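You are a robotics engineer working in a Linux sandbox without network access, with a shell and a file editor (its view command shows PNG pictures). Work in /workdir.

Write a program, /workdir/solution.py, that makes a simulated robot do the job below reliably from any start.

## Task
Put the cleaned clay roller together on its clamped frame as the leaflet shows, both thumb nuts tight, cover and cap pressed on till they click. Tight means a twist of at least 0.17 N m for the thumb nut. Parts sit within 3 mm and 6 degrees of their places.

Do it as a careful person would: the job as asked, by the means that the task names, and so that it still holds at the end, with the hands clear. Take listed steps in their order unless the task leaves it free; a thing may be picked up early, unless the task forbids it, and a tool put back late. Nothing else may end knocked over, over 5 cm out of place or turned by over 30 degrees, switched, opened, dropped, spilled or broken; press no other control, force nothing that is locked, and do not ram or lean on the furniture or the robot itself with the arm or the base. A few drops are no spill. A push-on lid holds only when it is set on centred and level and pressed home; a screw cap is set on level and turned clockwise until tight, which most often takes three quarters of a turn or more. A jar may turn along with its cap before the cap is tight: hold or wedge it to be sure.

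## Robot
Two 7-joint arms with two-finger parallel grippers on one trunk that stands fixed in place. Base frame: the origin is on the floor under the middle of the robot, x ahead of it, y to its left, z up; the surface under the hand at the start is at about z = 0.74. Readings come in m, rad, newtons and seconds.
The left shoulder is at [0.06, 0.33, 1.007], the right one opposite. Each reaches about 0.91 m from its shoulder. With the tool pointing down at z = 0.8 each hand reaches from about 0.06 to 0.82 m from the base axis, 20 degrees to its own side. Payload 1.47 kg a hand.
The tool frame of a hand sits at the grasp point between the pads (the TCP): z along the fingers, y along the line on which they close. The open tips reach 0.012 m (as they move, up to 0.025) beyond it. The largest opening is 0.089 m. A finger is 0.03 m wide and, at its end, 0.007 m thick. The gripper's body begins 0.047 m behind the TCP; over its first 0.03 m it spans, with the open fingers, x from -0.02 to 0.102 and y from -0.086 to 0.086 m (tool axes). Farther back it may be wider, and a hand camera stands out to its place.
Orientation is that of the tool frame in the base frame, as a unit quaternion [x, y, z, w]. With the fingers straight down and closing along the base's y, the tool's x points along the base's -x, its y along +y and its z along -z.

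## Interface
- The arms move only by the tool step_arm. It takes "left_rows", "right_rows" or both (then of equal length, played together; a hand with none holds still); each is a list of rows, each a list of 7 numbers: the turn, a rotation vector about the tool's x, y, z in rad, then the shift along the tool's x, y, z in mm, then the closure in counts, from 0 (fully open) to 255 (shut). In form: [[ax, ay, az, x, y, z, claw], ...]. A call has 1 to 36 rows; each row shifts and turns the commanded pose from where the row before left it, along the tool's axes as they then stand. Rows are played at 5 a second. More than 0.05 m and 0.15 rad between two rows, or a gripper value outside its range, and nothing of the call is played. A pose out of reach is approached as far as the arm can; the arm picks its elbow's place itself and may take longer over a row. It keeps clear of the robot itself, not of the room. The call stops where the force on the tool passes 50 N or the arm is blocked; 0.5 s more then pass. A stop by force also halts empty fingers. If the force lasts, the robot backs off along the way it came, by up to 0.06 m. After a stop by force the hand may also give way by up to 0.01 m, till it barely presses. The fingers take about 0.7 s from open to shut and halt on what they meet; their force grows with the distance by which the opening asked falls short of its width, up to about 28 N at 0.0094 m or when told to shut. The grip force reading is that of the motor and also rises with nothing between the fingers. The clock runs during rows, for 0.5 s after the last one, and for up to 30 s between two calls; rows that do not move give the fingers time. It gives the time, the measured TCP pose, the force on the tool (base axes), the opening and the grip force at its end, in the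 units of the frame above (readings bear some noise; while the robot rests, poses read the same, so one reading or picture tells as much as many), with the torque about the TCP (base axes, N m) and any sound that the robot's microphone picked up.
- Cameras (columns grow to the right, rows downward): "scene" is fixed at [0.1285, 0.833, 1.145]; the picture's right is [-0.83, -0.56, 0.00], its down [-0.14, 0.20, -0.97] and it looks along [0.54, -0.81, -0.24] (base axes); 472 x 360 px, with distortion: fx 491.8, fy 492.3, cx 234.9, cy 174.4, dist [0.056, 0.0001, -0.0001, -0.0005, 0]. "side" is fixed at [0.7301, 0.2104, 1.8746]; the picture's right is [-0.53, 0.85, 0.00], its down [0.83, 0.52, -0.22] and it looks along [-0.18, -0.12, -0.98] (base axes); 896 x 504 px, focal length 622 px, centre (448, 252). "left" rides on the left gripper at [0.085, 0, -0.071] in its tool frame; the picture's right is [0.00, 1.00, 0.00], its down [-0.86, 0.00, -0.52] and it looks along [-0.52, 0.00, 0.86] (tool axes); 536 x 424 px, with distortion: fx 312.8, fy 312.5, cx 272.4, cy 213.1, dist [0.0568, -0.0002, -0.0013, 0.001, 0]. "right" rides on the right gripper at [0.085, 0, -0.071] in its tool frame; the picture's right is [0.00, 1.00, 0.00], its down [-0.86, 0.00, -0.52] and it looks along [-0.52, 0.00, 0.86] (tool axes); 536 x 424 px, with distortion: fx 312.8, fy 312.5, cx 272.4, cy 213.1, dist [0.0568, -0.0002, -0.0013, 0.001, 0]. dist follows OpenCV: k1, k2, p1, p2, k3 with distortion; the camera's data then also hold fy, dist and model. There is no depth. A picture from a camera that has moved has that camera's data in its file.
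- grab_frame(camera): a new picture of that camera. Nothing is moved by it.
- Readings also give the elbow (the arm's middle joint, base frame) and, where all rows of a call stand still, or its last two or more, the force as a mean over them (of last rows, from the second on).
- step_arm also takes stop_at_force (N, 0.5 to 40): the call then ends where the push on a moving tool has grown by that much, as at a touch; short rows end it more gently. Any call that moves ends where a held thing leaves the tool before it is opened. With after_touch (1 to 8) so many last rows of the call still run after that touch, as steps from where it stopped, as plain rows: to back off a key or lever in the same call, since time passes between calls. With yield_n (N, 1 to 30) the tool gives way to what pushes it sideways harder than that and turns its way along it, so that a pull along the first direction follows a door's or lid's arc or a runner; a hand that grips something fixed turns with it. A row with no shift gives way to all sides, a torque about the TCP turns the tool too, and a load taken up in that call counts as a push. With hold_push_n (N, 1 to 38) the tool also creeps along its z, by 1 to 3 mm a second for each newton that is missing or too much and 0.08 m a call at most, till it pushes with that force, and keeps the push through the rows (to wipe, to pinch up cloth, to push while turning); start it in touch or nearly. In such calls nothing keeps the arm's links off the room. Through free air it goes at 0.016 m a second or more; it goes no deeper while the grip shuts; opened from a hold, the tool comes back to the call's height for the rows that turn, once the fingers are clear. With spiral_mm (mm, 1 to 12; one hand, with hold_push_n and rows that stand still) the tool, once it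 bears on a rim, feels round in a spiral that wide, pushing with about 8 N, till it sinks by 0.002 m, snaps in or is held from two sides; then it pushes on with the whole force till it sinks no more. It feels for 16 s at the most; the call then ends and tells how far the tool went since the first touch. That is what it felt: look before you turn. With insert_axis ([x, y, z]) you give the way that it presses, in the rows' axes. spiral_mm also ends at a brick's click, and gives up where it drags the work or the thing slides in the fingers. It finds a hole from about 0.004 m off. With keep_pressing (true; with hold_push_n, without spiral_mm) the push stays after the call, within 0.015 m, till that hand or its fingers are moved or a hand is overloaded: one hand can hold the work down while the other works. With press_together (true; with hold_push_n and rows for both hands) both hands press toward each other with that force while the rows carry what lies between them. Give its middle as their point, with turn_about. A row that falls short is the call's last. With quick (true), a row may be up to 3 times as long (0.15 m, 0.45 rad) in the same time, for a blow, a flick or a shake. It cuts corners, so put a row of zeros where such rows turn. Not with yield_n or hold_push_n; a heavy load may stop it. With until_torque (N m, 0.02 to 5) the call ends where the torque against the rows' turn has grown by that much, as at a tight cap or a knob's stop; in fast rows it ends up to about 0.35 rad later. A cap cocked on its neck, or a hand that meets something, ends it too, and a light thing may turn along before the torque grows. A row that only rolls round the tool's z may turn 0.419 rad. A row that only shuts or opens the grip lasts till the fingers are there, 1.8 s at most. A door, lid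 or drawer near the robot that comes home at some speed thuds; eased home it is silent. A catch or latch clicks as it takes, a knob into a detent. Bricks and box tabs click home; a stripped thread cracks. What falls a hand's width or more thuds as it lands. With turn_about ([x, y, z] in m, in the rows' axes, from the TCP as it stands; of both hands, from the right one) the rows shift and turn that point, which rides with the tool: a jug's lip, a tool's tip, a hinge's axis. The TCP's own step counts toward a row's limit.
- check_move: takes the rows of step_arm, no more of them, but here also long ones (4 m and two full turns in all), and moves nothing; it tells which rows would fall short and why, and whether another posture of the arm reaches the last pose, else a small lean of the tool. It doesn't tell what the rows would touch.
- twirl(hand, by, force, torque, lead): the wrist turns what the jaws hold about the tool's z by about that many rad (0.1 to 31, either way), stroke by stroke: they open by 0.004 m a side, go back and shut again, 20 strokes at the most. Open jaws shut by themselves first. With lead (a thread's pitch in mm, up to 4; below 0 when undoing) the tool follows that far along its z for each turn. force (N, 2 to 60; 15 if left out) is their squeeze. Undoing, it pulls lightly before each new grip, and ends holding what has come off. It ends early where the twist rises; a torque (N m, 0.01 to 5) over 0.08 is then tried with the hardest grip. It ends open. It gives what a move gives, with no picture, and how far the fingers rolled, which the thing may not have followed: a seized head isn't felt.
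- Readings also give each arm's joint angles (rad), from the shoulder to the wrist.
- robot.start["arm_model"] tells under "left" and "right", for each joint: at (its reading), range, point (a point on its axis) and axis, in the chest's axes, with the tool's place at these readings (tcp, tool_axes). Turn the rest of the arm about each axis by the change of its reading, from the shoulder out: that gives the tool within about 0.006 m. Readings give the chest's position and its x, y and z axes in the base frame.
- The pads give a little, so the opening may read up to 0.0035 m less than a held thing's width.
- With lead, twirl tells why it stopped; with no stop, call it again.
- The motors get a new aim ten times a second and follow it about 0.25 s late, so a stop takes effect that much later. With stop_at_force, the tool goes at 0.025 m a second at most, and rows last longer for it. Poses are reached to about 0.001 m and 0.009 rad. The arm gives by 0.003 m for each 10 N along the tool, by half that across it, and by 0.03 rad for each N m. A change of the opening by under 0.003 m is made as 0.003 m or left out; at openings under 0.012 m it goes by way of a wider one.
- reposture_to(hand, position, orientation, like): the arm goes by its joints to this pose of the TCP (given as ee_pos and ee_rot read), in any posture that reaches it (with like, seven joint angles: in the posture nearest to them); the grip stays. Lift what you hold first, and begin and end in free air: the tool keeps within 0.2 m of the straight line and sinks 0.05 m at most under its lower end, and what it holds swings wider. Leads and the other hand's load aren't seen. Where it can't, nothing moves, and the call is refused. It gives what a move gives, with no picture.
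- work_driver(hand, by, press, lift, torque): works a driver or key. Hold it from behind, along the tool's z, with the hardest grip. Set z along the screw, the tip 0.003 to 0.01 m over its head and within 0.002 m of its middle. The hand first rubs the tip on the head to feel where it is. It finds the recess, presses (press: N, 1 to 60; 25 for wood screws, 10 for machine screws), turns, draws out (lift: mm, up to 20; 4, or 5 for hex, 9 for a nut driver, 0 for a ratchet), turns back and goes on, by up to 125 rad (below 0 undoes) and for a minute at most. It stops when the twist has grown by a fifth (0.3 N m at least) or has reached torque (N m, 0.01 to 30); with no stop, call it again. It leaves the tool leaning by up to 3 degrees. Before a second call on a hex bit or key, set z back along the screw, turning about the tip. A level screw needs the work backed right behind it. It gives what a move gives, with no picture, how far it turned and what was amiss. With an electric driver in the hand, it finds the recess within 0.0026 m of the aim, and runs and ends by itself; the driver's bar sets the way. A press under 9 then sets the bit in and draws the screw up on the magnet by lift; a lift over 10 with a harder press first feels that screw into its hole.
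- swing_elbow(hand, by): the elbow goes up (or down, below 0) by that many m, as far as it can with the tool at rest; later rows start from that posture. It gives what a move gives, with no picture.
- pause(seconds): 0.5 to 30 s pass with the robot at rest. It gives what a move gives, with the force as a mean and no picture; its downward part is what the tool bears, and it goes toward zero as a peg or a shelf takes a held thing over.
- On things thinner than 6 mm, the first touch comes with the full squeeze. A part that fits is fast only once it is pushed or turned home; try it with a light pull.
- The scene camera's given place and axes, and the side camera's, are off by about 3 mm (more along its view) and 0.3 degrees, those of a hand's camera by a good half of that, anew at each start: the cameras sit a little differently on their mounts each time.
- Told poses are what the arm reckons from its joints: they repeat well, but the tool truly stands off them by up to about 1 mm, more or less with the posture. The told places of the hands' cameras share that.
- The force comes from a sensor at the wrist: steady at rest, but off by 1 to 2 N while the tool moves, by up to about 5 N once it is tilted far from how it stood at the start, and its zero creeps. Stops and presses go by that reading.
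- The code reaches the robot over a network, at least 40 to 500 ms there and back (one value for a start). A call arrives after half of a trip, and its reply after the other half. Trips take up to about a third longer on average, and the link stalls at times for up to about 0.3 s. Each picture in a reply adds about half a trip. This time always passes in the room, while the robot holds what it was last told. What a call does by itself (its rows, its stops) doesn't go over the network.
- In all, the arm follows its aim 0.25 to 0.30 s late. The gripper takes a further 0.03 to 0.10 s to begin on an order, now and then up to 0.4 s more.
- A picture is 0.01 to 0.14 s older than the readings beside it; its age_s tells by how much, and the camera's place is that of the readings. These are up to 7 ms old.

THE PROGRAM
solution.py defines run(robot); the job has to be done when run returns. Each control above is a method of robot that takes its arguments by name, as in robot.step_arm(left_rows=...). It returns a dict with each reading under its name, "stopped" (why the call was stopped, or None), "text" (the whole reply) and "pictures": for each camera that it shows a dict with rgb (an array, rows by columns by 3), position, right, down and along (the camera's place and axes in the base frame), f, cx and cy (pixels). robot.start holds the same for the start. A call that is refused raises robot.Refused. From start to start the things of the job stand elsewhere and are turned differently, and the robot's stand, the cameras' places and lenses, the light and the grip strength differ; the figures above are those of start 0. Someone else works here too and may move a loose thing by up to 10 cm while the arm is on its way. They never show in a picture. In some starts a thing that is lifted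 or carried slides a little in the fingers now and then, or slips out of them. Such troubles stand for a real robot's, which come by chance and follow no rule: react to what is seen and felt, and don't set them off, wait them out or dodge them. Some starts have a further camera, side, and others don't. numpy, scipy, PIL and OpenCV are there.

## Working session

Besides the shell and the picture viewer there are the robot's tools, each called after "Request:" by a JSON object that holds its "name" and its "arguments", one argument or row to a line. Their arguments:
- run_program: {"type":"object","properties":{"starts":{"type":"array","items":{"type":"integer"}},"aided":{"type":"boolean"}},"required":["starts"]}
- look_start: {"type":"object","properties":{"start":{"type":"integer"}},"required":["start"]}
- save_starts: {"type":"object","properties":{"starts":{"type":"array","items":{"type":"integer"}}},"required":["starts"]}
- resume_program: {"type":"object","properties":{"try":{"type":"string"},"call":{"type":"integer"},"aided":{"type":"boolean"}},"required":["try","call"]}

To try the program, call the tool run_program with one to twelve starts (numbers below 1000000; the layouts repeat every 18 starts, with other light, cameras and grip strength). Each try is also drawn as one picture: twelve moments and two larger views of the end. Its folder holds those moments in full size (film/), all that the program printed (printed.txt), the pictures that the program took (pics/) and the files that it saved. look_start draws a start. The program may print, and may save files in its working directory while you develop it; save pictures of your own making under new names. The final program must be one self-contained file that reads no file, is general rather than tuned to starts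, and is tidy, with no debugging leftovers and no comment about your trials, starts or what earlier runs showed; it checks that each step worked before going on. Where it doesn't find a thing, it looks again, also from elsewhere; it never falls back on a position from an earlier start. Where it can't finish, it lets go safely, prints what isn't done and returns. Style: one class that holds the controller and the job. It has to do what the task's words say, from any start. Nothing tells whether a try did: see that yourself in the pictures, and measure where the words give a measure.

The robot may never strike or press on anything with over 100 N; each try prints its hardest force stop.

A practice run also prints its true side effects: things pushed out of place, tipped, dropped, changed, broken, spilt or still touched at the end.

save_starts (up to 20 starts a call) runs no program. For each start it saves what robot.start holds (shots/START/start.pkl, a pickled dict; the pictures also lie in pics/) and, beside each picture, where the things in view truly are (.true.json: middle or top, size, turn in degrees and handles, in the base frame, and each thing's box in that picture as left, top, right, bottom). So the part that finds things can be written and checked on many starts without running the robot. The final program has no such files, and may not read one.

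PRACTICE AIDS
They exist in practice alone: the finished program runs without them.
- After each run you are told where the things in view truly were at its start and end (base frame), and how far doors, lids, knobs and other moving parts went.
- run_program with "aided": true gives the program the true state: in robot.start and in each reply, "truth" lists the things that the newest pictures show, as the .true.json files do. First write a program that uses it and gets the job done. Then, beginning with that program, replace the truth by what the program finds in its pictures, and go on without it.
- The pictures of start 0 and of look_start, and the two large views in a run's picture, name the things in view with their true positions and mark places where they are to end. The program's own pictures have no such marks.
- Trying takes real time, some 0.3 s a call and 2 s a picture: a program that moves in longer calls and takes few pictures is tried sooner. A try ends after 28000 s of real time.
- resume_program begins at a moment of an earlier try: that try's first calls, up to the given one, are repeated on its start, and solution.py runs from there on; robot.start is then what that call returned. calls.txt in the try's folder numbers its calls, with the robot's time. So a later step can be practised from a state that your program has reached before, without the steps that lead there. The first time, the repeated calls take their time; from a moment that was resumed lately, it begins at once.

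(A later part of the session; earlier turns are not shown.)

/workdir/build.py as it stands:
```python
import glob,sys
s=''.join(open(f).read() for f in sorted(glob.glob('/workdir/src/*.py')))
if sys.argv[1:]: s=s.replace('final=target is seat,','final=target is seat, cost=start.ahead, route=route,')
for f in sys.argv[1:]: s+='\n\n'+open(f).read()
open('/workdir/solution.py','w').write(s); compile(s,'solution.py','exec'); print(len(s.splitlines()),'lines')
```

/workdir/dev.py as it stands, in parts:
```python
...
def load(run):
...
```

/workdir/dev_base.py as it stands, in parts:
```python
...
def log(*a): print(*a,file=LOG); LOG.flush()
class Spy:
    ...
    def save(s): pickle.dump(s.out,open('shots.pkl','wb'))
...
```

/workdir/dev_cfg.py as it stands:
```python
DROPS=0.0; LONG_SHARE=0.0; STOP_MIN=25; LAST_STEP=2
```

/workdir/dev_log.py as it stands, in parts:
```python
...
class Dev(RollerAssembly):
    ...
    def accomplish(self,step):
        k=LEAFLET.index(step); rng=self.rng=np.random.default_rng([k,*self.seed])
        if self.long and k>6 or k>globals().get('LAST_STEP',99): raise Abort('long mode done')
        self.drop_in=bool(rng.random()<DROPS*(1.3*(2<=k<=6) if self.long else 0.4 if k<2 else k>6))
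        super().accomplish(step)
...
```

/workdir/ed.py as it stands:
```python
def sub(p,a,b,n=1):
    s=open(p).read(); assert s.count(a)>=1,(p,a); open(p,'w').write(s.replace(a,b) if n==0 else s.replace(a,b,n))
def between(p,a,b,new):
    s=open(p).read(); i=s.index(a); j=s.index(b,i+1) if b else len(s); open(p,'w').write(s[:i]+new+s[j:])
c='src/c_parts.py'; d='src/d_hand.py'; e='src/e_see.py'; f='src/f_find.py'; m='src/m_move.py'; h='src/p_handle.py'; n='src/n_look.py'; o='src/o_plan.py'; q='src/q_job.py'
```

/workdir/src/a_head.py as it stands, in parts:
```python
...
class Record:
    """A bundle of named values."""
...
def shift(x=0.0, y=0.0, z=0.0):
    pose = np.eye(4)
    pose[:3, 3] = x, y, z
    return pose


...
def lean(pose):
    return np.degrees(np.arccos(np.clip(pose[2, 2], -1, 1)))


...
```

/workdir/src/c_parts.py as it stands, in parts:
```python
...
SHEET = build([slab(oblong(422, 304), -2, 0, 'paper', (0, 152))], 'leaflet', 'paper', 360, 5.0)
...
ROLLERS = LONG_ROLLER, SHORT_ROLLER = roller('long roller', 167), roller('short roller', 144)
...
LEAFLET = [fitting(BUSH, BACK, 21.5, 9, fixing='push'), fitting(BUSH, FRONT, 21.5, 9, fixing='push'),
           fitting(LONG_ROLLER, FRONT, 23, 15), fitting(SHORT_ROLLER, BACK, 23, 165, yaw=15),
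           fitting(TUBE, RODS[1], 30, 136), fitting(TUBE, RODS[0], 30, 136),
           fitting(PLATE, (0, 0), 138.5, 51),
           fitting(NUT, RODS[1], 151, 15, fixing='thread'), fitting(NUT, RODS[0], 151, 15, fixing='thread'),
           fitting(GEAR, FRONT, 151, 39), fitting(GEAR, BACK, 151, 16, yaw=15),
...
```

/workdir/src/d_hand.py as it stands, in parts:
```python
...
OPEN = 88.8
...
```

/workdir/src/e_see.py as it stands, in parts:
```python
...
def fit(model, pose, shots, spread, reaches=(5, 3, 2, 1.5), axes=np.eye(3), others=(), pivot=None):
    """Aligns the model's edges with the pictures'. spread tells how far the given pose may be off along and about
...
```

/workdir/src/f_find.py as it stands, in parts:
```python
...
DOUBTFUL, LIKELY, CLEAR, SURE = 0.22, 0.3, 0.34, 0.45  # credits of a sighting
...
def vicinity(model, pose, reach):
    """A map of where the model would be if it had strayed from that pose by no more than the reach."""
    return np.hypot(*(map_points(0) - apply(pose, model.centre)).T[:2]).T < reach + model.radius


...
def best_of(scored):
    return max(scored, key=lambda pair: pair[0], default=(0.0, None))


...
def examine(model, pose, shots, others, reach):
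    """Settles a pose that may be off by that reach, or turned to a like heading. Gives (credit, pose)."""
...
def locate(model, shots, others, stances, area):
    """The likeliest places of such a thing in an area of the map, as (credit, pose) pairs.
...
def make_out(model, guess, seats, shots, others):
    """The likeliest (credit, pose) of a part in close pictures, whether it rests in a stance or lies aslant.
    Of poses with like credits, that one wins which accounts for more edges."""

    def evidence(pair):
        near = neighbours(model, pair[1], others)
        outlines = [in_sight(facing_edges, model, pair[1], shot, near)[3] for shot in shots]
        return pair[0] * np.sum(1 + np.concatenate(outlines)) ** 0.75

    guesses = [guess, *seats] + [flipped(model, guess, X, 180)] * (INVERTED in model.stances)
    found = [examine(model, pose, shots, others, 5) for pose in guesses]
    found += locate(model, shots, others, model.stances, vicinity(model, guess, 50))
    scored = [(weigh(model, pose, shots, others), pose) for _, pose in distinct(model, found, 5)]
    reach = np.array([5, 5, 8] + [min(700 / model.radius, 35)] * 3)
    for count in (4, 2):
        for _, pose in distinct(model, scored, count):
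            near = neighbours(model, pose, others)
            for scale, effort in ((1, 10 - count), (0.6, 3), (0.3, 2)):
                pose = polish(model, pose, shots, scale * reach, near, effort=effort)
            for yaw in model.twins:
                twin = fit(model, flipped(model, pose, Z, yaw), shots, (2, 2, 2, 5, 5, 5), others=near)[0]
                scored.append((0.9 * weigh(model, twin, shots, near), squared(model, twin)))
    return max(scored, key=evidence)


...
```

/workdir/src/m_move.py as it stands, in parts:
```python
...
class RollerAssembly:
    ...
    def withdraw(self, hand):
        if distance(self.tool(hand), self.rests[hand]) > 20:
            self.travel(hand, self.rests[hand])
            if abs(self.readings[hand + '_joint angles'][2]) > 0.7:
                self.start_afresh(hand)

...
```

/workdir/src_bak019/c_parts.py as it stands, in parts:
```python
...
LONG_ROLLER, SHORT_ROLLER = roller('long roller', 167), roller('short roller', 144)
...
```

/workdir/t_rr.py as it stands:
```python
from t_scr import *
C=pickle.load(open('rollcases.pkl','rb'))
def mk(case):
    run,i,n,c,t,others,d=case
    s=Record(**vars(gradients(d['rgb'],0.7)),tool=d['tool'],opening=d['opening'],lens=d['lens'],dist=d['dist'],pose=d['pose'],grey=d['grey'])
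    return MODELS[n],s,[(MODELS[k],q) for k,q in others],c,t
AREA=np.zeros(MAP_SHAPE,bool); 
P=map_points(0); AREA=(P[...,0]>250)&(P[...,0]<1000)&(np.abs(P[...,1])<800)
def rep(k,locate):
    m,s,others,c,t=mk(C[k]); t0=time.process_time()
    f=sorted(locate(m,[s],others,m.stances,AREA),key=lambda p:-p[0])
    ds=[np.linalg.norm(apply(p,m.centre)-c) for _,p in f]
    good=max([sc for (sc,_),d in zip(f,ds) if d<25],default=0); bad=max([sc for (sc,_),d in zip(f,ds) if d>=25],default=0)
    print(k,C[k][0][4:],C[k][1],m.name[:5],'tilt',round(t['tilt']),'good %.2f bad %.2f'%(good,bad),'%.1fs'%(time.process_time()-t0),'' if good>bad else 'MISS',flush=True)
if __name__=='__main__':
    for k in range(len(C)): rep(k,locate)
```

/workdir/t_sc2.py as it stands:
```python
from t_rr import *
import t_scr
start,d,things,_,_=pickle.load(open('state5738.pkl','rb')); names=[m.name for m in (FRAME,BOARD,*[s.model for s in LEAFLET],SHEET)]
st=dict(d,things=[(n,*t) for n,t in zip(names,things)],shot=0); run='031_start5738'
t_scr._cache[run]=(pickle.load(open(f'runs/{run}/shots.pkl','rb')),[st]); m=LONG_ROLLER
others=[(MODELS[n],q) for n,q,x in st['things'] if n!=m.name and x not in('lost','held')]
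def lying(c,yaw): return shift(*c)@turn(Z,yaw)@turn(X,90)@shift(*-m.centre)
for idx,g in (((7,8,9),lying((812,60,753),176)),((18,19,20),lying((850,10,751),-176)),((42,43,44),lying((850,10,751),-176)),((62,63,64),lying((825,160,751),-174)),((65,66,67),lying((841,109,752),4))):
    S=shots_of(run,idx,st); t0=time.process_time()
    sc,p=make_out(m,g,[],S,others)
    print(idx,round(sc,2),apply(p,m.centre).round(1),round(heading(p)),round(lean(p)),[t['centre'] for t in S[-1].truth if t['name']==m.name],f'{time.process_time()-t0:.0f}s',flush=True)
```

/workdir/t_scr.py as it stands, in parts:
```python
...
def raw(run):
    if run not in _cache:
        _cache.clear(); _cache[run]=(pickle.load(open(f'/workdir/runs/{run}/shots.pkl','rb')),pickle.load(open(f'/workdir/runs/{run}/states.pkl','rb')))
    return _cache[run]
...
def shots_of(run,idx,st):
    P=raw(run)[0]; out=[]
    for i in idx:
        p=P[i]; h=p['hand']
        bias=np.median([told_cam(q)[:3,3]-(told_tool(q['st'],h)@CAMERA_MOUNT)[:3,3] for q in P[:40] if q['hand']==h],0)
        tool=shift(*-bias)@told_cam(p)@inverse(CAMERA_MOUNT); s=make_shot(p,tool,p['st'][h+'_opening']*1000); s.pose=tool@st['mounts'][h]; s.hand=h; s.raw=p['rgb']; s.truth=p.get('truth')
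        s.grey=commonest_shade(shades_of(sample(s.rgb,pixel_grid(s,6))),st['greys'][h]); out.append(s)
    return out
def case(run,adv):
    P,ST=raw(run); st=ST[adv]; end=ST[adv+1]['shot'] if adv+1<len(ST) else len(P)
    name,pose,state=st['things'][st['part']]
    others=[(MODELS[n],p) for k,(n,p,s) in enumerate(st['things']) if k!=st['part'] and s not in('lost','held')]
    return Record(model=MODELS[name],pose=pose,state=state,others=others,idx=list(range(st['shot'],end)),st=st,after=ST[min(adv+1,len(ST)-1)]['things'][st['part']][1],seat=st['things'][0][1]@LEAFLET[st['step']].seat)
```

```bash
cd /workdir && export OMP_NUM_THREADS=1 PYTHONPATH=.:$PYTHONPATH; cat > /tmp/e3.py <<'E'
from ed import *
sub(f,'''            for yaw in model.twins:
                twin = fit(''','''            for yaw in (0, 30, 60) if model in ROLLERS else model.twins:
                twin = fit(''')
E
python3 /tmp/e3.py; python3 t_sc2.py; cat > dev_res2.py <<'E'
class Shim:
    def __init__(s,r,start): s._r=r; s.start=start
    def __getattr__(s,n): return getattr(s._r,n)
def run(robot):
    start,d,things,grasp,yaw=pickle.load(open('/workdir/state5738.pkl','rb'))
    job=Dev(Spy(Shim(robot,start))); vars(job).update(d)
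    job.things.append(Record(model=SHEET))
    for t,(p,s) in zip(job.things,things): t.pose,t.state=p,s
    job.readings.update(robot.start); job.robot.st.update(robot.start)
    part=[t for t in job.things if t.model is LONG_ROLLER][0]; step=LEAFLET[2]
    part.state='lost'; part.pose=shift(676,180,1000); job.claws['left']=int((OPEN-32)/0.35)
    try:
        job.accomplish(step); print(part.state)
        job.withdraw('left')
    except Exception: log(traceback.format_exc()); print(traceback.format_exc()[-600:])
    job.robot.save()
E
python3 build.py dev_base.py dev_cfg.py dev_log.py dev_res2.py
```

```text
(7, 8, 9) 0.56 [814.4  60.8 751.1] 176 90 [[0.814, 0.06, 0.751]] 23s
(18, 19, 20) 0.19 [841.8  -3.5 756.8] 179 85 [[0.741, 0.13, 0.76]] 27s
(42, 43, 44) 0.2 [841.3  -3.1 757.4] 177 84 [[0.741, 0.13, 0.76]] 25s
(62, 63, 64) 0.43 [740.8 130.4 760. ] -45 102 [[0.741, 0.13, 0.76]] 29s
(65, 66, 67) 0.48 [741.2 129.3 759.7] 6 102 [[0.741, 0.13, 0.76]] 29s
2199 lines
```

Request:
{"name": "resume_program", "arguments": {
  "try": "031_start5738",
  "call": 207,
  "aided": true
}}

```text
start 5738: the program ran to its end; ended at 692 s after 42 calls; force stops 0; side effects: none; picture: runs/032_start5738/film.png
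truly, at the start (base frame, m): roller bush middle [0.457, 0.343, 0.748], turned 57.0 degrees; long roller middle [0.752, 0.29, 0.83], turned -82.0 degrees; roller gear middle [0.536, -0.095, 0.748], turned -179.0 degrees; roller bush middle [0.699, 0.014, 0.76], turned -147.0 degrees; short roller middle [0.743, 0.357, 0.818], turned -82.0 degrees; roller gear middle [0.425, -0.045, 0.748], turned 66.0 degrees; spacer tube middle [0.733, 0.423, 0.815], turned -82.0 degrees; spacer tube middle [0.634, 0.408, 0.815], turned -82.0 degrees; roller side plate middle [0.548, -0.29, 0.746], turned 152.0 degrees; roller hand crank middle [0.472, 0.033, 0.761], turned -167.0 degrees; thumb nut middle [0.548, 0.07, 0.748], turned 69.0 degrees; thumb nut middle [0.485, 0.215, 0.748], turned 69.0 degrees; gear cover middle [0.732, -0.08, 0.75], turned -37.0 degrees; shaft cap middle [0.486, 0.118, 0.748], turned -7.0 degrees
truly, at the end (base frame, m): roller bush middle [0.633, 0.043, 0.769], turned 155.0 degrees; long roller middle [0.633, 0.043, 0.847], turned 144.0 degrees; roller gear middle [0.536, -0.095, 0.748], turned -179.0 degrees; roller bush middle [0.657, 0.043, 0.77], turned -149.0 degrees; short roller middle [0.743, 0.357, 0.818], turned -82.0 degrees; roller gear middle [0.425, -0.045, 0.748], turned 66.0 degrees; spacer tube middle [0.733, 0.423, 0.815], turned -82.0 degrees; spacer tube middle [0.634, 0.408, 0.815], turned -82.0 degrees; roller side plate middle [0.548, -0.29, 0.746], turned 152.0 degrees; roller hand crank middle [0.472, 0.033, 0.761], turned -167.0 degrees; thumb nut middle [0.548, 0.07, 0.748], turned 69.0 degrees; thumb nut middle [0.485, 0.215, 0.748], turned 69.0 degrees; gear cover middle [0.732, -0.08, 0.75], turned -37.0 degrees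; shaft cap middle [0.486, 0.118, 0.748], turned -7.0 degrees; wrapped clay bar middle [0.535, -0.61, 0.749], turned -82.0 degrees; pink mailer left inner wall middle [0.55, -0.722, 0.741], turned to 0.0 degrees (shut 90.0, open 0.0)
truly, parts that move: pink mailer left inner wall turns from 90 (shut) to 0 (open) degrees: 0 at the start, 0 to 0 on the way, 0 at the end
fixed
```

```bash
cd /workdir && grep -v "^#[0-9]* \( \|check\|repost\)" runs/032_start5738/log.txt | grep -v "  fit \| weigh 0.[012]" | cut -c1-170
```

```text
MODE long 0.0
===== 2 long roller lost t 557.0 adv 0 13:41
#3 snap 0 left long roller
  found long roller [489.79 402.93 751.64] ERR [-0.05 -1.06  0.09] yaw 0.3 lean 90.4 true tilt 90 foot -4 9s
#6 snap 1 left long roller
#10 snap 2 left long roller
#13 snap 3 left long roller
      weigh 0.54 [498.78 320.57 751.17] yaw 6 lean 90
      weigh 0.41 [494.71 358.61 751.69] yaw -174 lean 89
      weigh 0.55 [498.96 320.61 751.48] yaw 7 lean 90
      weigh 0.49 [498.9  320.66 751.3 ] yaw 5 lean 90
      weigh 0.48 [498.59 320.69 751.03] yaw -172 lean 90
      weigh 0.41 [494.49 358.57 751.33] yaw -174 lean 89
      weigh 0.40 [494.49 358.56 751.35] yaw -174 lean 89
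      weigh 0.41 [494.49 358.55 751.34] yaw -173 lean 89
      weigh 0.30 [498.53 320.42 751.11] yaw -173 lean 89
      weigh 0.55 [499.08 320.59 751.57] yaw 7 lean 90
      weigh 0.48 [498.9  320.61 751.32] yaw 5 lean 90
      weigh 0.48 [498.71 320.61 751.18] yaw -173 lean 90
      weigh 0.36 [493.98 359.05 750.81] yaw -175 lean 88
      weigh 0.36 [494.06 359.07 750.94] yaw -173 lean 88
      weigh 0.38 [493.99 359.02 750.82] yaw -169 lean 88
  scrutiny long roller certain [498.78 320.57 751.17] ERR [-0.22 -0.43  0.17] yaw 0.5 lean 90.1 true tilt 90 foot -4 58s
===== 2 long roller certain t 585.0 adv 1 13:42
  plan left 4.9 final w 22 tilt [30, 60] yaw [97, -180] tip [-0.7 -0.7 61.7] 2s
#17 snap 4 left long roller
      weigh 0.31 [498.87 320.25 751.21] yaw 6 lean 90
      examine 0.29 [499.52 320.3  751.18] yaw 7 lean 90
      examine 0.21 [494.62 358.   752.96] yaw -175 lean 88
      examine 0.32 [494.26 307.14 756.53] yaw -175 lean 86
      examine 0.19 [499.31 324.53 760.  ] yaw 2 lean 83
      examine 0.06 [438.36 420.   753.76] yaw 91 lean 95
      examine 0.08 [392.01 446.78 754.08] yaw -83 lean 87
  recheck ERR [-0.13 -0.75  0.21] yaw 0.2 lean 90.1 true tilt 90 foot -4
#19 snap 5 left long roller
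      weigh 0.36 [498.81 320.44 751.22] yaw 6 lean 90
      examine 0.22 [490.69 288.33 751.  ] yaw 7 lean 90
      examine 0.20 [490.33 347.06 751.27] yaw -175 lean 90
      examine 0.21 [483.83 305.   752.93] yaw 178 lean 88
      examine 0.21 [523.82 330.56 763.55] yaw 24 lean 78
      examine 0.37 [498.72 320.32 751.39] yaw 6 lean 91
      examine 0.16 [506.3  236.29 751.83] yaw 5 lean 90
      examine 0.23 [501.44 289.66 756.23] yaw -165 lean 99
  recheck ERR [-0.19 -0.56  0.22] yaw 0.1 lean 90.1 true tilt 90 foot -4
  lower left -0.4
#26 snap 6 left long roller
  inhand ERR [ 0.58 -0.64  0.85] yaw 0.3 lean 89.9 true tilt 90 foot -5 w 22.0 tip [-0.9 -1.  61.9]
#31 snap 7 left long roller
  inhand ERR [-1.22 -0.18  0.25] yaw -8.6 lean 0.3 true tilt 0 foot 58 w 21.6 tip [-0.8 -0.9 62. ]
  lower left 8.4
#38 snap 8 left long roller
  seated True [0.99 0.44 0.45] [ 51.64 -12.6   23.42] yaw -135.0 lean 0.2 ERR [-0.1   0.23  0.  ] yaw -8.9 lean 0.3 true tilt 0 foot 23
```

View /workdir/runs/032_start5738/film.png

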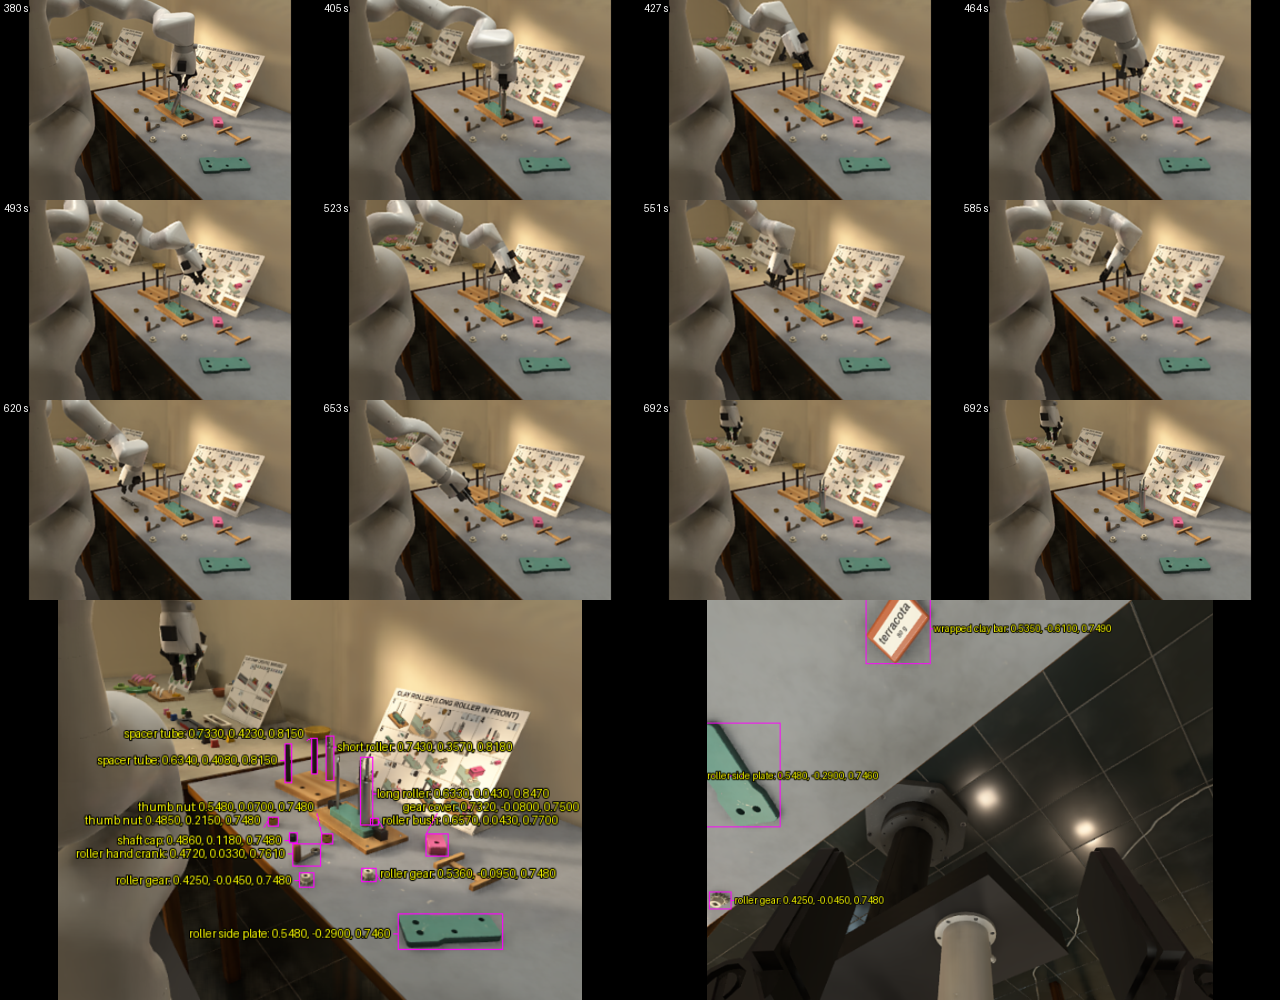

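```bash
cd /workdir && export OMP_NUM_THREADS=1 PYTHONPATH=.:$PYTHONPATH; ls runs/*/states.pkl | wc -l; cat > t_rc2.py <<'E'
from t_rr import *
import dev,glob
runs=[p.split('/')[1] for p in sorted(glob.glob('runs/*/states.pkl')) if p.split('/')[1]>='019'][int(sys.argv[1])::2]
t00=time.time()
for run in runs:
    P,ST=raw(run)
    for a,st in enumerate(ST):
        c=case(run,a)
        if c.model not in ROLLERS or c.state!='seen' or lean(c.pose)>10 or len(c.idx)<2: continue
        for s in shots_of(run,c.idx[:2],st):
            sc,pose=best_of(examine(c.model,c.pose,[s],c.others,r) for r in (0,5))
            if sc>=0.5: print(run,a,'%.2f'%sc,flush=True); continue
            f=locate(c.model,[s],c.others,c.model.stances,AREA&vicinity(c.model,c.pose,110))
            print(run,a,'%.2f rival %.2f'%(sc,best_of(f)[0]),'!!' if sc<SURE and best_of(f)[0]>max(sc+0.05,0.3) else '',flush=True)
    if time.time()-t00>300: break
E
python3 t_rc2.py 0 > /tmp/a0.txt & python3 t_rc2.py 1 > /tmp/a1.txt; wait; cat /tmp/a0.txt /tmp/a1.txt | wc -l; cat /tmp/a0.txt /tmp/a1.txt | grep rival | sort -k3,3n | head -40; echo; cat /tmp/a0.txt /tmp/a1.txt | grep rival | sort -k5,5nr | head
```

```text
47
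142
019_start41 3 0.29 rival 0.25 
028_start5738 6 0.29 rival 0.17 
019_start41 3 0.32 rival 0.25 
020_start200 3 0.34 rival 0.17 
022_start304 3 0.34 rival 0.16 
022_start304 3 0.34 rival 0.23 
019_start50 17 0.36 rival 0.22 
022_start308 5 0.36 rival 0.20 
022_start311 3 0.37 rival 0.22 
022_start304 2 0.38 rival 0.23 
022_start311 3 0.38 rival 0.24 
020_start198 3 0.39 rival 0.18 
021_start306 3 0.39 rival 0.23 
019_start51 4 0.40 rival 0.35 
020_start203 3 0.40 rival 0.24 
022_start302 3 0.41 rival 0.25 
019_start43 6 0.42 rival 0.10 
019_start52 2 0.42 rival 0.22 
020_start203 3 0.42 rival 0.25 
020_start204 3 0.42 rival 0.25 
021_start308 8 0.42 rival 0.36 
022_start305 6 0.42 rival 0.28 
022_start308 2 0.42 rival 0.42 
019_start51 3 0.43 rival 0.19 
020_start200 3 0.43 rival 0.11 
022_start310 3 0.43 rival 0.19 
019_start50 2 0.44 rival 0.22 
022_start304 2 0.44 rival 0.02 
022_start310 3 0.44 rival 0.23 
022_start311 2 0.44 rival 0.26 
019_start43 6 0.45 rival 0.19 
020_start204 2 0.45 rival 0.18 
020_start204 3 0.45 rival 0.27 
020_start208 3 0.45 rival 0.29 
022_start300 7 0.45 rival 0.22 
019_start39 6 0.46 rival 0.13 
020_start208 3 0.46 rival 0.28 
019_start52 18 0.47 rival 0.21 
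019_start52 18 0.47 rival 0.28 
019_start39 7 0.48 rival 0.15 

022_start311 2 0.49 rival 0.53 
022_start308 2 0.42 rival 0.42 
022_start300 10 0.49 rival 0.38 
021_start308 8 0.42 rival 0.36 
019_start51 4 0.40 rival 0.35 
019_start37 4 0.49 rival 0.29 
020_start208 3 0.45 rival 0.29 
022_start311 6 0.48 rival 0.29 
019_start52 18 0.47 rival 0.28 
020_start208 3 0.46 rival 0.28 
```

```bash
cd /workdir && export OMP_NUM_THREADS=1 PYTHONPATH=.:$PYTHONPATH; python3 build.py && python3 t_lint.py; cp solution.py final_033.txt; rm -rf src_bak033; cp -r src src_bak033; echo 'DROPS=0.8; LONG_SHARE=1.0; STOP_MIN=17; LAST_STEP=3' > dev_cfg.py; python3 build.py dev_base.py dev_cfg.py dev_log.py
```

```text
2052 lines
unused top ['run']
unused methods ['__init__']
unused methods []
unused methods ['__init__']
unused fields set()
unread attrs set()
long []
2181 lines
```

Request:
{"name": "run_program", "arguments": {
  "starts": [320,323,326,329,332,335],
  "aided": true
}}

```text
start 320: the program ran to its end; ended at 438 s after 186 calls; force stops 0; side effects: none; picture: runs/033_start320/film.png
truly, at the start (base frame, m): roller bush middle [0.457, 0.343, 0.748], turned 57.0 degrees; long roller middle [0.752, 0.29, 0.83], turned -82.0 degrees; roller gear middle [0.536, -0.095, 0.748], turned -179.0 degrees; roller bush middle [0.699, 0.014, 0.76], turned -147.0 degrees; short roller middle [0.743, 0.356, 0.818], turned -82.0 degrees; roller gear middle [0.425, -0.045, 0.748], turned 66.0 degrees; spacer tube middle [0.733, 0.423, 0.815], turned -82.0 degrees; spacer tube middle [0.634, 0.408, 0.815], turned -82.0 degrees; roller side plate middle [0.547, -0.29, 0.746], turned 152.0 degrees; roller hand crank middle [0.472, 0.033, 0.761], turned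 -167.0 degrees; thumb nut middle [0.548, 0.07, 0.748], turned 69.0 degrees; thumb nut middle [0.485, 0.215, 0.748], turned 69.0 degrees; gear cover middle [0.732, -0.08, 0.75], turned -37.0 degrees; shaft cap middle [0.486, 0.118, 0.748], turned -7.0 degrees; roller parts board middle [0.694, 0.347, 0.76], turned -82.0 degrees
truly, at the end (base frame, m): roller bush middle [0.632, 0.043, 0.769], turned -88.0 degrees; long roller middle [0.632, 0.043, 0.847], turned 56.0 degrees; roller gear middle [0.536, -0.095, 0.748], turned -179.0 degrees; roller bush middle [0.658, 0.043, 0.77], turned -116.0 degrees; short roller middle [0.721, 0.27, 0.772], turned -14.0 degrees; roller gear middle [0.425, -0.045, 0.748], turned 66.0 degrees; spacer tube middle [0.733, 0.423, 0.815], turned -82.0 degrees; spacer tube middle [0.634, 0.408, 0.815], turned -82.0 degrees; roller side plate middle [0.547, -0.29, 0.746], turned 152.0 degrees; roller hand crank middle [0.472, 0.033, 0.761], turned -167.0 degrees; thumb nut middle [0.548, 0.07, 0.748], turned 69.0 degrees; thumb nut middle [0.485, 0.215, 0.748], turned 69.0 degrees; gear cover middle [0.732, -0.08, 0.75], turned -37.0 degrees; shaft cap middle [0.486, 0.118, 0.748], turned -7.0 degrees; roller parts board middle [0.694, 0.347, 0.76], turned -82.0 degrees; roller leaflet middle [0.927, 0.131, 0.873], turned -87.0 degrees
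truly, parts that move: pink mailer left inner wall turns from 90 (shut) to 0 (open) degrees: 0 at the start, 0 to 0 on the way, 0 at the end
The long roller needs another try: it has slipped out.
The short roller needs another try: it has slipped out.
ABORT time

start 323: the program ran to its end; ended at 707 s after 224 calls; force stops 0; side effects: none; picture: runs/033_start323/film.png
truly, at the start (base frame, m): roller bush middle [0.461, 0.338, 0.748], turned -149.0 degrees; long roller middle [0.683, 0.341, 0.83], turned -94.0 degrees; roller gear middle [0.745, -0.049, 0.748], turned -33.0 degrees; roller bush middle [0.775, 0.297, 0.748], turned -123.0 degrees; short roller middle [0.687, 0.408, 0.818], turned -94.0 degrees; roller gear middle [0.516, -0.219, 0.748], turned -82.0 degrees; spacer tube middle [0.692, 0.475, 0.815], turned -94.0 degrees; spacer tube middle [0.592, 0.482, 0.815], turned -94.0 degrees; roller side plate middle [0.681, -0.344, 0.746], turned -166.0 degrees; roller hand crank middle [0.547, -0.092, 0.761], turned -11.0 degrees; thumb nut middle [0.557, 0.162, 0.748], turned 56.0 degrees; thumb nut middle [0.457, 0.256, 0.748], turned -99.0 degrees; gear cover middle [0.806, 0.005, 0.75], turned -1.0 degrees; shaft cap middle [0.442, 0.124, 0.748], turned -56.0 degrees
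truly, at the end (base frame, m): roller bush middle [0.632, 0.043, 0.77], turned 0.0 degrees; long roller middle [0.711, -0.013, 0.766], turned 147.0 degrees; roller gear middle [0.523, -0.257, 0.748], turned 7.0 degrees; roller bush middle [0.657, 0.043, 0.77], turned -122.0 degrees; short roller middle [0.687, 0.408, 0.818], turned -94.0 degrees; roller gear middle [0.51, -0.22, 0.748], turned -112.0 degrees; spacer tube middle [0.692, 0.475, 0.815], turned -94.0 degrees; spacer tube middle [0.592, 0.482, 0.815], turned -94.0 degrees; roller side plate middle [0.681, -0.344, 0.746], turned -166.0 degrees; roller hand crank middle [0.547, -0.092, 0.761], turned -11.0 degrees; thumb nut middle [0.557, 0.162, 0.748], turned 56.0 degrees; thumb nut middle [0.457, 0.256, 0.748], turned -99.0 degrees; gear cover middle [0.489, 0.007, 0.75], turned 0.0 degrees; shaft cap middle [0.442, 0.124, 0.748], turned -56.0 degrees; cheek rest middle [0.71, -0.185, 0.746], turned -90.0 degrees; roller leaflet middle [0.947, 0.073, 0.873], turned -90.0 degrees
truly, parts that move: pink mailer left inner wall turns from 90 (shut) to 0 (open) degrees: 0 at the start, 0 to 0 on the way, 0 at the end; pink mailer left front ear turns from 90 (shut) to 0 (open) degrees: -0 at the start, -0 to -0 on the way, -0 at the end
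The long roller needs another try: it has slipped out.
The long roller needs another try: a closer look does not show it.
The long roller needs another try: a closer look does not show it.
ABORT time

start 326: the program ran to its end; ended at 394 s after 152 calls; force stops 0; side effects: none; picture: runs/033_start326/film.png
truly, at the start (base frame, m): roller bush middle [0.751, 0.211, 0.748], turned 45.0 degrees; long roller middle [0.767, 0.358, 0.83], turned -82.0 degrees; roller gear middle [0.698, -0.1, 0.748], turned -26.0 degrees; roller bush middle [0.481, 0.329, 0.748], turned -55.0 degrees; short roller middle [0.757, 0.424, 0.818], turned -82.0 degrees; roller gear middle [0.525, -0.242, 0.748], turned -95.0 degrees; spacer tube middle [0.748, 0.491, 0.815], turned -82.0 degrees; spacer tube middle [0.649, 0.476, 0.815], turned -82.0 degrees; roller side plate middle [0.665, -0.331, 0.746], turned -174.0 degrees; roller hand crank middle [0.5, -0.012, 0.761], turned -47.0 degrees; thumb nut middle [0.492, 0.137, 0.748], turned 80.0 degrees; thumb nut middle [0.566, 0.432, 0.748], turned -72.0 degrees; gear cover middle [0.46, -0.108, 0.75], turned 118.0 degrees; shaft cap middle [0.518, -0.305, 0.748], turned 13.0 degrees
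truly, at the end (base frame, m): roller bush middle [0.658, 0.043, 0.77], turned 75.0 degrees; long roller middle [0.633, 0.044, 0.847], turned -78.0 degrees; roller gear middle [0.698, -0.1, 0.748], turned -26.0 degrees; roller bush middle [0.633, 0.044, 0.769], turned 120.0 degrees; short roller middle [0.757, 0.424, 0.818], turned -82.0 degrees; roller gear middle [0.525, -0.242, 0.748], turned -95.0 degrees; spacer tube middle [0.748, 0.491, 0.815], turned -82.0 degrees; spacer tube middle [0.649, 0.476, 0.815], turned -82.0 degrees; roller side plate middle [0.665, -0.331, 0.746], turned -174.0 degrees; roller hand crank middle [0.5, -0.012, 0.761], turned -47.0 degrees; thumb nut middle [0.492, 0.137, 0.748], turned 80.0 degrees; thumb nut middle [0.566, 0.432, 0.748], turned -72.0 degrees; gear cover middle [0.46, -0.108, 0.75], turned 118.0 degrees; shaft cap middle [0.518, -0.305, 0.748], turned 13.0 degrees; cheek rest middle [0.71, -0.185, 0.746], turned -90.0 degrees; roller leaflet middle [0.92, 0.02, 0.873], turned -79.0 degrees
truly, parts that move: pink mailer left inner wall turns from 90 (shut) to 0 (open) degrees: 0 at the start, 0 to 0 on the way, 0 at the end
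The long roller needs another try: it has slipped out.
ABORT time

start 329: the program ran to its end; ended at 407 s after 177 calls; force stops 0; side effects: none; picture: runs/033_start329/film.png
truly, at the start (base frame, m): roller bush middle [0.662, 0.094, 0.748], turned -39.0 degrees; long roller middle [0.497, 0.2, 0.83], turned -96.0 degrees; roller gear middle [0.349, -0.318, 0.748], turned -117.0 degrees; roller bush middle [0.404, -0.048, 0.748], turned 64.0 degrees; short roller middle [0.504, 0.266, 0.818], turned -96.0 degrees; roller gear middle [0.367, -0.174, 0.748], turned -140.0 degrees; spacer tube middle [0.512, 0.333, 0.815], turned -96.0 degrees; spacer tube middle [0.412, 0.344, 0.815], turned -96.0 degrees; roller side plate middle [0.612, -0.251, 0.757], turned 40.0 degrees; roller hand crank middle [0.421, -0.315, 0.761], turned -94.0 degrees; thumb nut middle [0.375, -0.105, 0.748], turned 94.0 degrees; thumb nut middle [0.395, 0.12, 0.748], turned 164.0 degrees; gear cover middle [0.636, -0.045, 0.75], turned 18.0 degrees; shaft cap middle [0.664, -0.111, 0.748], turned 150.0 degrees; roller parts board middle [0.454, 0.269, 0.76], turned -96.0 degrees
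truly, at the end (base frame, m): roller bush middle [0.533, -0.057, 0.769], turned 49.0 degrees; long roller middle [0.533, -0.057, 0.847], turned -79.0 degrees; roller gear middle [0.349, -0.318, 0.748], turned -117.0 degrees; roller bush middle [0.558, -0.057, 0.77], turned 152.0 degrees; short roller middle [0.71, -0.016, 0.751], turned 153.0 degrees; roller gear middle [0.367, -0.174, 0.748], turned -140.0 degrees; spacer tube middle [0.512, 0.333, 0.815], turned -96.0 degrees; spacer tube middle [0.412, 0.344, 0.815], turned -96.0 degrees; roller side plate middle [0.612, -0.251, 0.757], turned 40.0 degrees; roller hand crank middle [0.421, -0.315, 0.761], turned -94.0 degrees; thumb nut middle [0.37, -0.107, 0.748], turned 92.0 degrees; thumb nut middle [0.395, 0.12, 0.748], turned 164.0 degrees; gear cover middle [0.734, -0.093, 0.75], turned -3.0 degrees; shaft cap middle [0.664, -0.111, 0.748], turned 150.0 degrees; roller leaflet middle [0.856, 0.046, 0.873], turned -93.0 degrees
The long roller needs another try: it has slipped out.
The short roller needs another try: it has slipped out.
ABORT time

start 332: the program ran to its end; ended at 423 s after 155 calls; force stops 0; side effects: mill cover on the floor; picture: runs/033_start332/film.png
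truly, at the start (base frame, m): roller bush middle [0.686, 0.268, 0.748], turned -144.0 degrees; long roller middle [0.537, 0.311, 0.83], turned -84.0 degrees; roller gear middle [0.488, -0.063, 0.748], turned -9.0 degrees; roller bush middle [0.509, 0.118, 0.748], turned 141.0 degrees; short roller middle [0.53, 0.377, 0.818], turned -84.0 degrees; roller gear middle [0.41, -0.12, 0.748], turned -38.0 degrees; spacer tube middle [0.523, 0.444, 0.815], turned -84.0 degrees; spacer tube middle [0.423, 0.433, 0.815], turned -84.0 degrees; roller side plate middle [0.77, -0.234, 0.752], turned 173.0 degrees; roller hand crank middle [0.552, -0.189, 0.761], turned 61.0 degrees; thumb nut middle [0.674, 0.154, 0.748], turned -2.0 degrees; thumb nut middle [0.73, 0.081, 0.748], turned -180.0 degrees; gear cover middle [0.416, 0.099, 0.75], turned 9.0 degrees; shaft cap middle [0.74, 0.179, 0.748], turned -38.0 degrees; roller parts board middle [0.481, 0.369, 0.76], turned -84.0 degrees
truly, at the end (base frame, m): roller bush middle [0.583, 0.043, 0.77], turned 80.0 degrees; long roller middle [0.708, 0.446, 0.751], turned -180.0 degrees; roller gear middle [0.488, -0.063, 0.748], turned -9.0 degrees; roller bush middle [0.608, 0.043, 0.77], turned 21.0 degrees; short roller middle [0.53, 0.377, 0.818], turned -84.0 degrees; roller gear middle [0.41, -0.12, 0.748], turned -38.0 degrees; spacer tube middle [0.523, 0.444, 0.815], turned -84.0 degrees; spacer tube middle [0.423, 0.433, 0.815], turned -84.0 degrees; roller side plate middle [0.77, -0.234, 0.752], turned 173.0 degrees; roller hand crank middle [0.552, -0.189, 0.761], turned 61.0 degrees; thumb nut middle [0.674, 0.154, 0.748], turned -2.0 degrees; thumb nut middle [0.73, 0.081, 0.748], turned -180.0 degrees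; gear cover middle [0.811, -0.354, 0.01], turned -77.0 degrees; shaft cap middle [0.74, 0.179, 0.748], turned -38.0 degrees; roller parts board middle [0.481, 0.369, 0.76], turned -84.0 degrees; wrapped clay bar middle [0.485, -0.61, 0.749], turned -82.0 degrees
truly, parts that move: pink mailer left inner wall turns from 90 (shut) to 0 (open) degrees: 0 at the start, 0 to 0 on the way, 0 at the end
The long roller needs another try: it has slipped out.
ABORT time

start 335: the program ran to its end; ended at 415 s after 169 calls; force stops 0; side effects: none; picture: runs/033_start335/film.png
truly, at the start (base frame, m): roller bush middle [0.788, 0.182, 0.748], turned -177.0 degrees; long roller middle [0.665, 0.358, 0.83], turned -90.0 degrees; roller gear middle [0.48, -0.142, 0.748], turned -172.0 degrees; roller bush middle [0.716, 0.365, 0.748], turned 13.0 degrees; short roller middle [0.665, 0.425, 0.818], turned -90.0 degrees; roller gear middle [0.708, -0.009, 0.748], turned -82.0 degrees; spacer tube middle [0.665, 0.492, 0.815], turned -90.0 degrees; spacer tube middle [0.565, 0.492, 0.815], turned -90.0 degrees; roller side plate middle [0.698, -0.154, 0.758], turned 123.0 degrees; roller hand crank middle [0.551, -0.137, 0.761], turned -51.0 degrees; thumb nut middle [0.44, 0.324, 0.748], turned -19.0 degrees; thumb nut middle [0.51, 0.106, 0.748], turned 80.0 degrees; gear cover middle [0.449, 0.048, 0.75], turned 16.0 degrees; shaft cap middle [0.738, 0.228, 0.748], turned -165.0 degrees
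truly, at the end (base frame, m): roller bush middle [0.658, 0.092, 0.77], turned -117.0 degrees; long roller middle [0.632, 0.093, 0.847], turned 8.0 degrees; roller gear middle [0.48, -0.142, 0.748], turned -172.0 degrees; roller bush middle [0.632, 0.093, 0.769], turned -75.0 degrees; short roller middle [0.665, 0.425, 0.818], turned -90.0 degrees; roller gear middle [0.708, -0.009, 0.748], turned -82.0 degrees; spacer tube middle [0.665, 0.492, 0.815], turned -90.0 degrees; spacer tube middle [0.565, 0.492, 0.815], turned -90.0 degrees; roller side plate middle [0.698, -0.154, 0.758], turned 123.0 degrees; roller hand crank middle [0.551, -0.137, 0.761], turned -51.0 degrees; thumb nut middle [0.44, 0.324, 0.748], turned -19.0 degrees; thumb nut middle [0.51, 0.106, 0.748], turned 80.0 degrees; gear cover middle [0.449, 0.048, 0.75], turned 16.0 degrees; shaft cap middle [0.738, 0.228, 0.748], turned -165.0 degrees; cheek rest middle [0.71, -0.135, 0.746], turned -90.0 degrees; wrapped clay bar middle [0.535, -0.56, 0.749], turned -82.0 degrees
truly, parts that move: pink mailer left inner wall turns from 90 (shut) to 0 (open) degrees: 0 at the start, 0 to 0 on the way, 0 at the end; pink mailer left front ear turns from 90 (shut) to 0 (open) degrees: -0 at the start, -0 to -0 on the way, -0 at the end
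The bush needs another try: it is not where it was seen.
The long roller needs another try: it has slipped out.
ABORT time
```

```bash
cd /workdir; for s in 323 332; do echo "#### $s"; grep -v "^#[0-9]* \( \|check\|repost\)" runs/033_start$s/log.txt | grep -v "  fit \| weigh 0.[01]\|examine" | sed -n '/===== 2 long/,$p' | cut -c1-170; done; grep -n "thud" runs/033_start332/log.txt | cut -c1-250; grep "=====" runs/033_start332/log.txt
```

```text
#### 323
===== 2 long roller seen t 251.3 adv 3 14:02
  plan left 0.3 final w 22 tilt [0, 0] yaw [87, 0] tip [ 0.  0. 99.] 0s
#118 snap 24 left long roller
  recheck ERR [-0.31 -0.14 -0.51] yaw -0.1 lean 0.0 true tilt 0 foot 6
#120 snap 25 left long roller
  recheck ERR [-0.25 -0.21 -0.52] yaw 1.3 lean 0.1 true tilt 0 foot 6
  lower left -0.1
#124 snap 26 left long roller
  inhand ERR [ 0.21 -0.13 -0.41] yaw 1.3 lean 0.5 true tilt 0 foot 6 w 22.1 tip [-0.4  0.  98.8]
  INJECT drop at [630.59  46.96 923.49]
  !! inspect_load it has slipped out
  !! carry it has slipped out
  !! install it has slipped out
===== 2 long roller lost t 291.0 adv 4 14:03
#135 snap 27 left long roller
#138 snap 28 left long roller
  found long roller [687.41  32.71 778.8 ] ERR [-20.95 128.26   0.55] yaw 31.9 lean 98.4 true tilt 106 foot -8 36s
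#141 snap 29 left long roller
#144 snap 30 left long roller
#147 snap 31 left long roller
      weigh 0.28 [681.57   6.72 777.59] yaw -120 lean 79
      weigh 0.27 [681.53   6.7  777.5 ] yaw -113 lean 79
      weigh 0.26 [681.58   6.73 777.56] yaw -97 lean 79
      weigh 0.25 [680.38   7.82 781.26] yaw -120 lean 71
      weigh 0.25 [680.6    7.66 781.54] yaw -109 lean 72
      weigh 0.25 [680.92   7.61 781.35] yaw -85 lean 72
      weigh 0.21 [681.24   6.21 773.07] yaw -122 lean 81
      weigh 0.21 [681.7    6.34 772.96] yaw -117 lean 81
      weigh 0.23 [681.36   6.13 773.76] yaw -103 lean 81
  !! scrutinise a closer look does not show it
===== 2 long roller lost t 336.4 adv 5 14:06
#150 snap 32 left long roller
#153 snap 33 left long roller
#156 snap 34 left long roller
#159 snap 35 left long roller
#162 snap 36 left long roller
#165 snap 37 left long roller
#169 snap 38 left long roller
#175 snap 39 right long roller
#180 snap 40 left long roller
#183 snap 41 left long roller
#188 snap 42 right long roller
#193 snap 43 left long roller
#198 snap 44 right long roller
#203 snap 45 left long roller
#208 snap 46 right long roller
#211 snap 47 right long roller
#214 snap 48 right long roller
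  found long roller [578.07 -22.51 761.11] ERR [-49.46  -9.98  -2.8 ] yaw 33.4 lean 88.6 true tilt 106 foot -8 473s
#217 snap 49 right long roller
#220 snap 50 right long roller
#224 snap 51 right long roller
      weigh 0.23 [703.81  -8.55 764.25] yaw 59 lean 90
      weigh 0.20 [679.99   7.1  766.83] yaw -125 lean 85
      weigh 0.22 [709.5  -12.42 760.42] yaw 59 lean 111
      weigh 0.23 [689.02   1.91 772.67] yaw -132 lean 78
      weigh 0.23 [688.89   2.03 772.75] yaw -124 lean 77
      weigh 0.23 [688.94   1.94 772.79] yaw -117 lean 77
      weigh 0.26 [689.     1.81 772.77] yaw -134 lean 73
      weigh 0.25 [689.01   1.92 772.57] yaw -124 lean 74
      weigh 0.25 [688.99   1.95 772.46] yaw -116 lean 74
  !! scrutinise a closer look does not show it
===== 2 long roller lost t 706.5 adv 6 14:15
ABORT time
#### 332
===== 2 long roller seen t 239.1 adv 2 14:03
  plan left 0.3 final w 22 tilt [0, 0] yaw [126, -60] tip [ 0.  0. 99.] 0s
#100 snap 20 left long roller
  recheck ERR [ 1.25 -0.18 -0.31] yaw 0.2 lean 0.1 true tilt 0 foot 6
#102 snap 21 left long roller
  recheck ERR [ 1.27 -0.42 -0.32] yaw 1.2 lean 0.1 true tilt 0 foot 6
  lower left 0.1
#111 snap 22 left long roller
  inhand ERR [ 0.63  0.06 -0.08] yaw 0.8 lean 0.6 true tilt 0 foot 6 w 21.6 tip [ 0.3  0.1 98. ]
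  INJECT drop at [460.07 214.93 915.62]
  !! inspect_load it has slipped out
  !! carry it has slipped out
  !! install it has slipped out
===== 2 long roller lost t 297.2 adv 3 14:04
#122 snap 23 left long roller
  found long roller [524.24  99.52 757.73] ERR [ 2.13 50.83  1.29] yaw 1.7 lean 93.7 true tilt 90 foot -1 14s
#125 snap 24 left long roller
#129 snap 25 left long roller
#132 snap 26 left long roller
      weigh 0.47 [523.64 133.24 751.96] yaw 1 lean 89
      weigh 0.29 [523.62 155.14 751.07] yaw -179 lean 90
      weigh 0.24 [532.43 127.36 766.46] yaw -176 lean 98
      weigh 0.22 [523.31 201.96 751.09] yaw -179 lean 90
      weigh 0.20 [532.79 162.26 766.98] yaw -3 lean 99
      weigh 0.46 [523.12 132.43 750.22] yaw 0 lean 90
      weigh 0.47 [523.24 132.41 750.38] yaw 0 lean 90
      weigh 0.50 [523.36 132.34 750.59] yaw 3 lean 90
      weigh 0.20 [524.24 146.42 754.73] yaw -178 lean 84
      weigh 0.21 [530.32 128.13 762.89] yaw -174 lean 98
      weigh 0.20 [530.32 127.99 762.74] yaw -179 lean 99
      weigh 0.21 [530.12 127.79 762.81] yaw 173 lean 99
      weigh 0.31 [522.07 132.86 748.55] yaw -2 lean 92
      weigh 0.27 [521.61 133.   747.51] yaw -6 lean 93
      weigh 0.30 [521.78 132.96 748.09] yaw -88 lean 92
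      weigh 0.21 [525.   146.2  752.95] yaw 174 lean 87
      weigh 0.21 [524.87 146.04 752.77] yaw 178 lean 87
      weigh 0.21 [525.28 145.91 753.22] yaw 179 lean 86
  scrutiny long roller certain [523.64 133.24 751.96] ERR [0.64 1.24 0.96] yaw 0.5 lean 89.5 true tilt 90 foot -1 133s
===== 2 long roller certain t 330.4 adv 4 14:06
  plan left 139.8 stop [707.5 529.  751. ] lean [90] w 22 tilt [12, 12] yaw [-90, -90] tip [-0.3 -1.2 95. ] 13s
#137 snap 27 left long roller
      weigh 0.42 [523.18 132.04 751.93] yaw 0 lean 90
  recheck ERR [0.18 0.04 0.93] yaw 0.3 lean 89.7 true tilt 90 foot -1
#139 snap 28 left long roller
      weigh 0.40 [523.12 131.54 751.9 ] yaw 0 lean 90
  recheck ERR [ 0.12 -0.46  0.9 ] yaw 0.2 lean 89.8 true tilt 90 foot -1
  lower left -0.5
#147 snap 29 left long roller
  inhand ERR [ 0.64 -0.8   0.72] yaw 0.3 lean 89.8 true tilt 90 foot -1 w 21.6 tip [-0.3 -1.5 94.5]
#151 snap 30 left long roller
  inhand ERR [ 0.62 -0.47  1.4 ] yaw -0.5 lean 90.3 true tilt 90 foot 43 w 21.6 tip [-0.3 -1.3 94.5]
  lower left 4.0
===== 2 long roller doubtful t 422.6 adv 5 14:08
ABORT time
157:#116  left_rows=1 t=290.9 [462.1 198.9 917.1] F [-0.7, 0.2, -0.2] T [-0.01, -0.11, -0.01] w 0.0 | heard: thud, thud
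===== 0 bush seen t 90.2 adv 0 14:00
===== 1 bush seen t 172.4 adv 1 14:01
===== 2 long roller seen t 239.1 adv 2 14:03
===== 2 long roller lost t 297.2 adv 3 14:04
===== 2 long roller certain t 330.4 adv 4 14:06
===== 2 long roller doubtful t 422.6 adv 5 14:08
```

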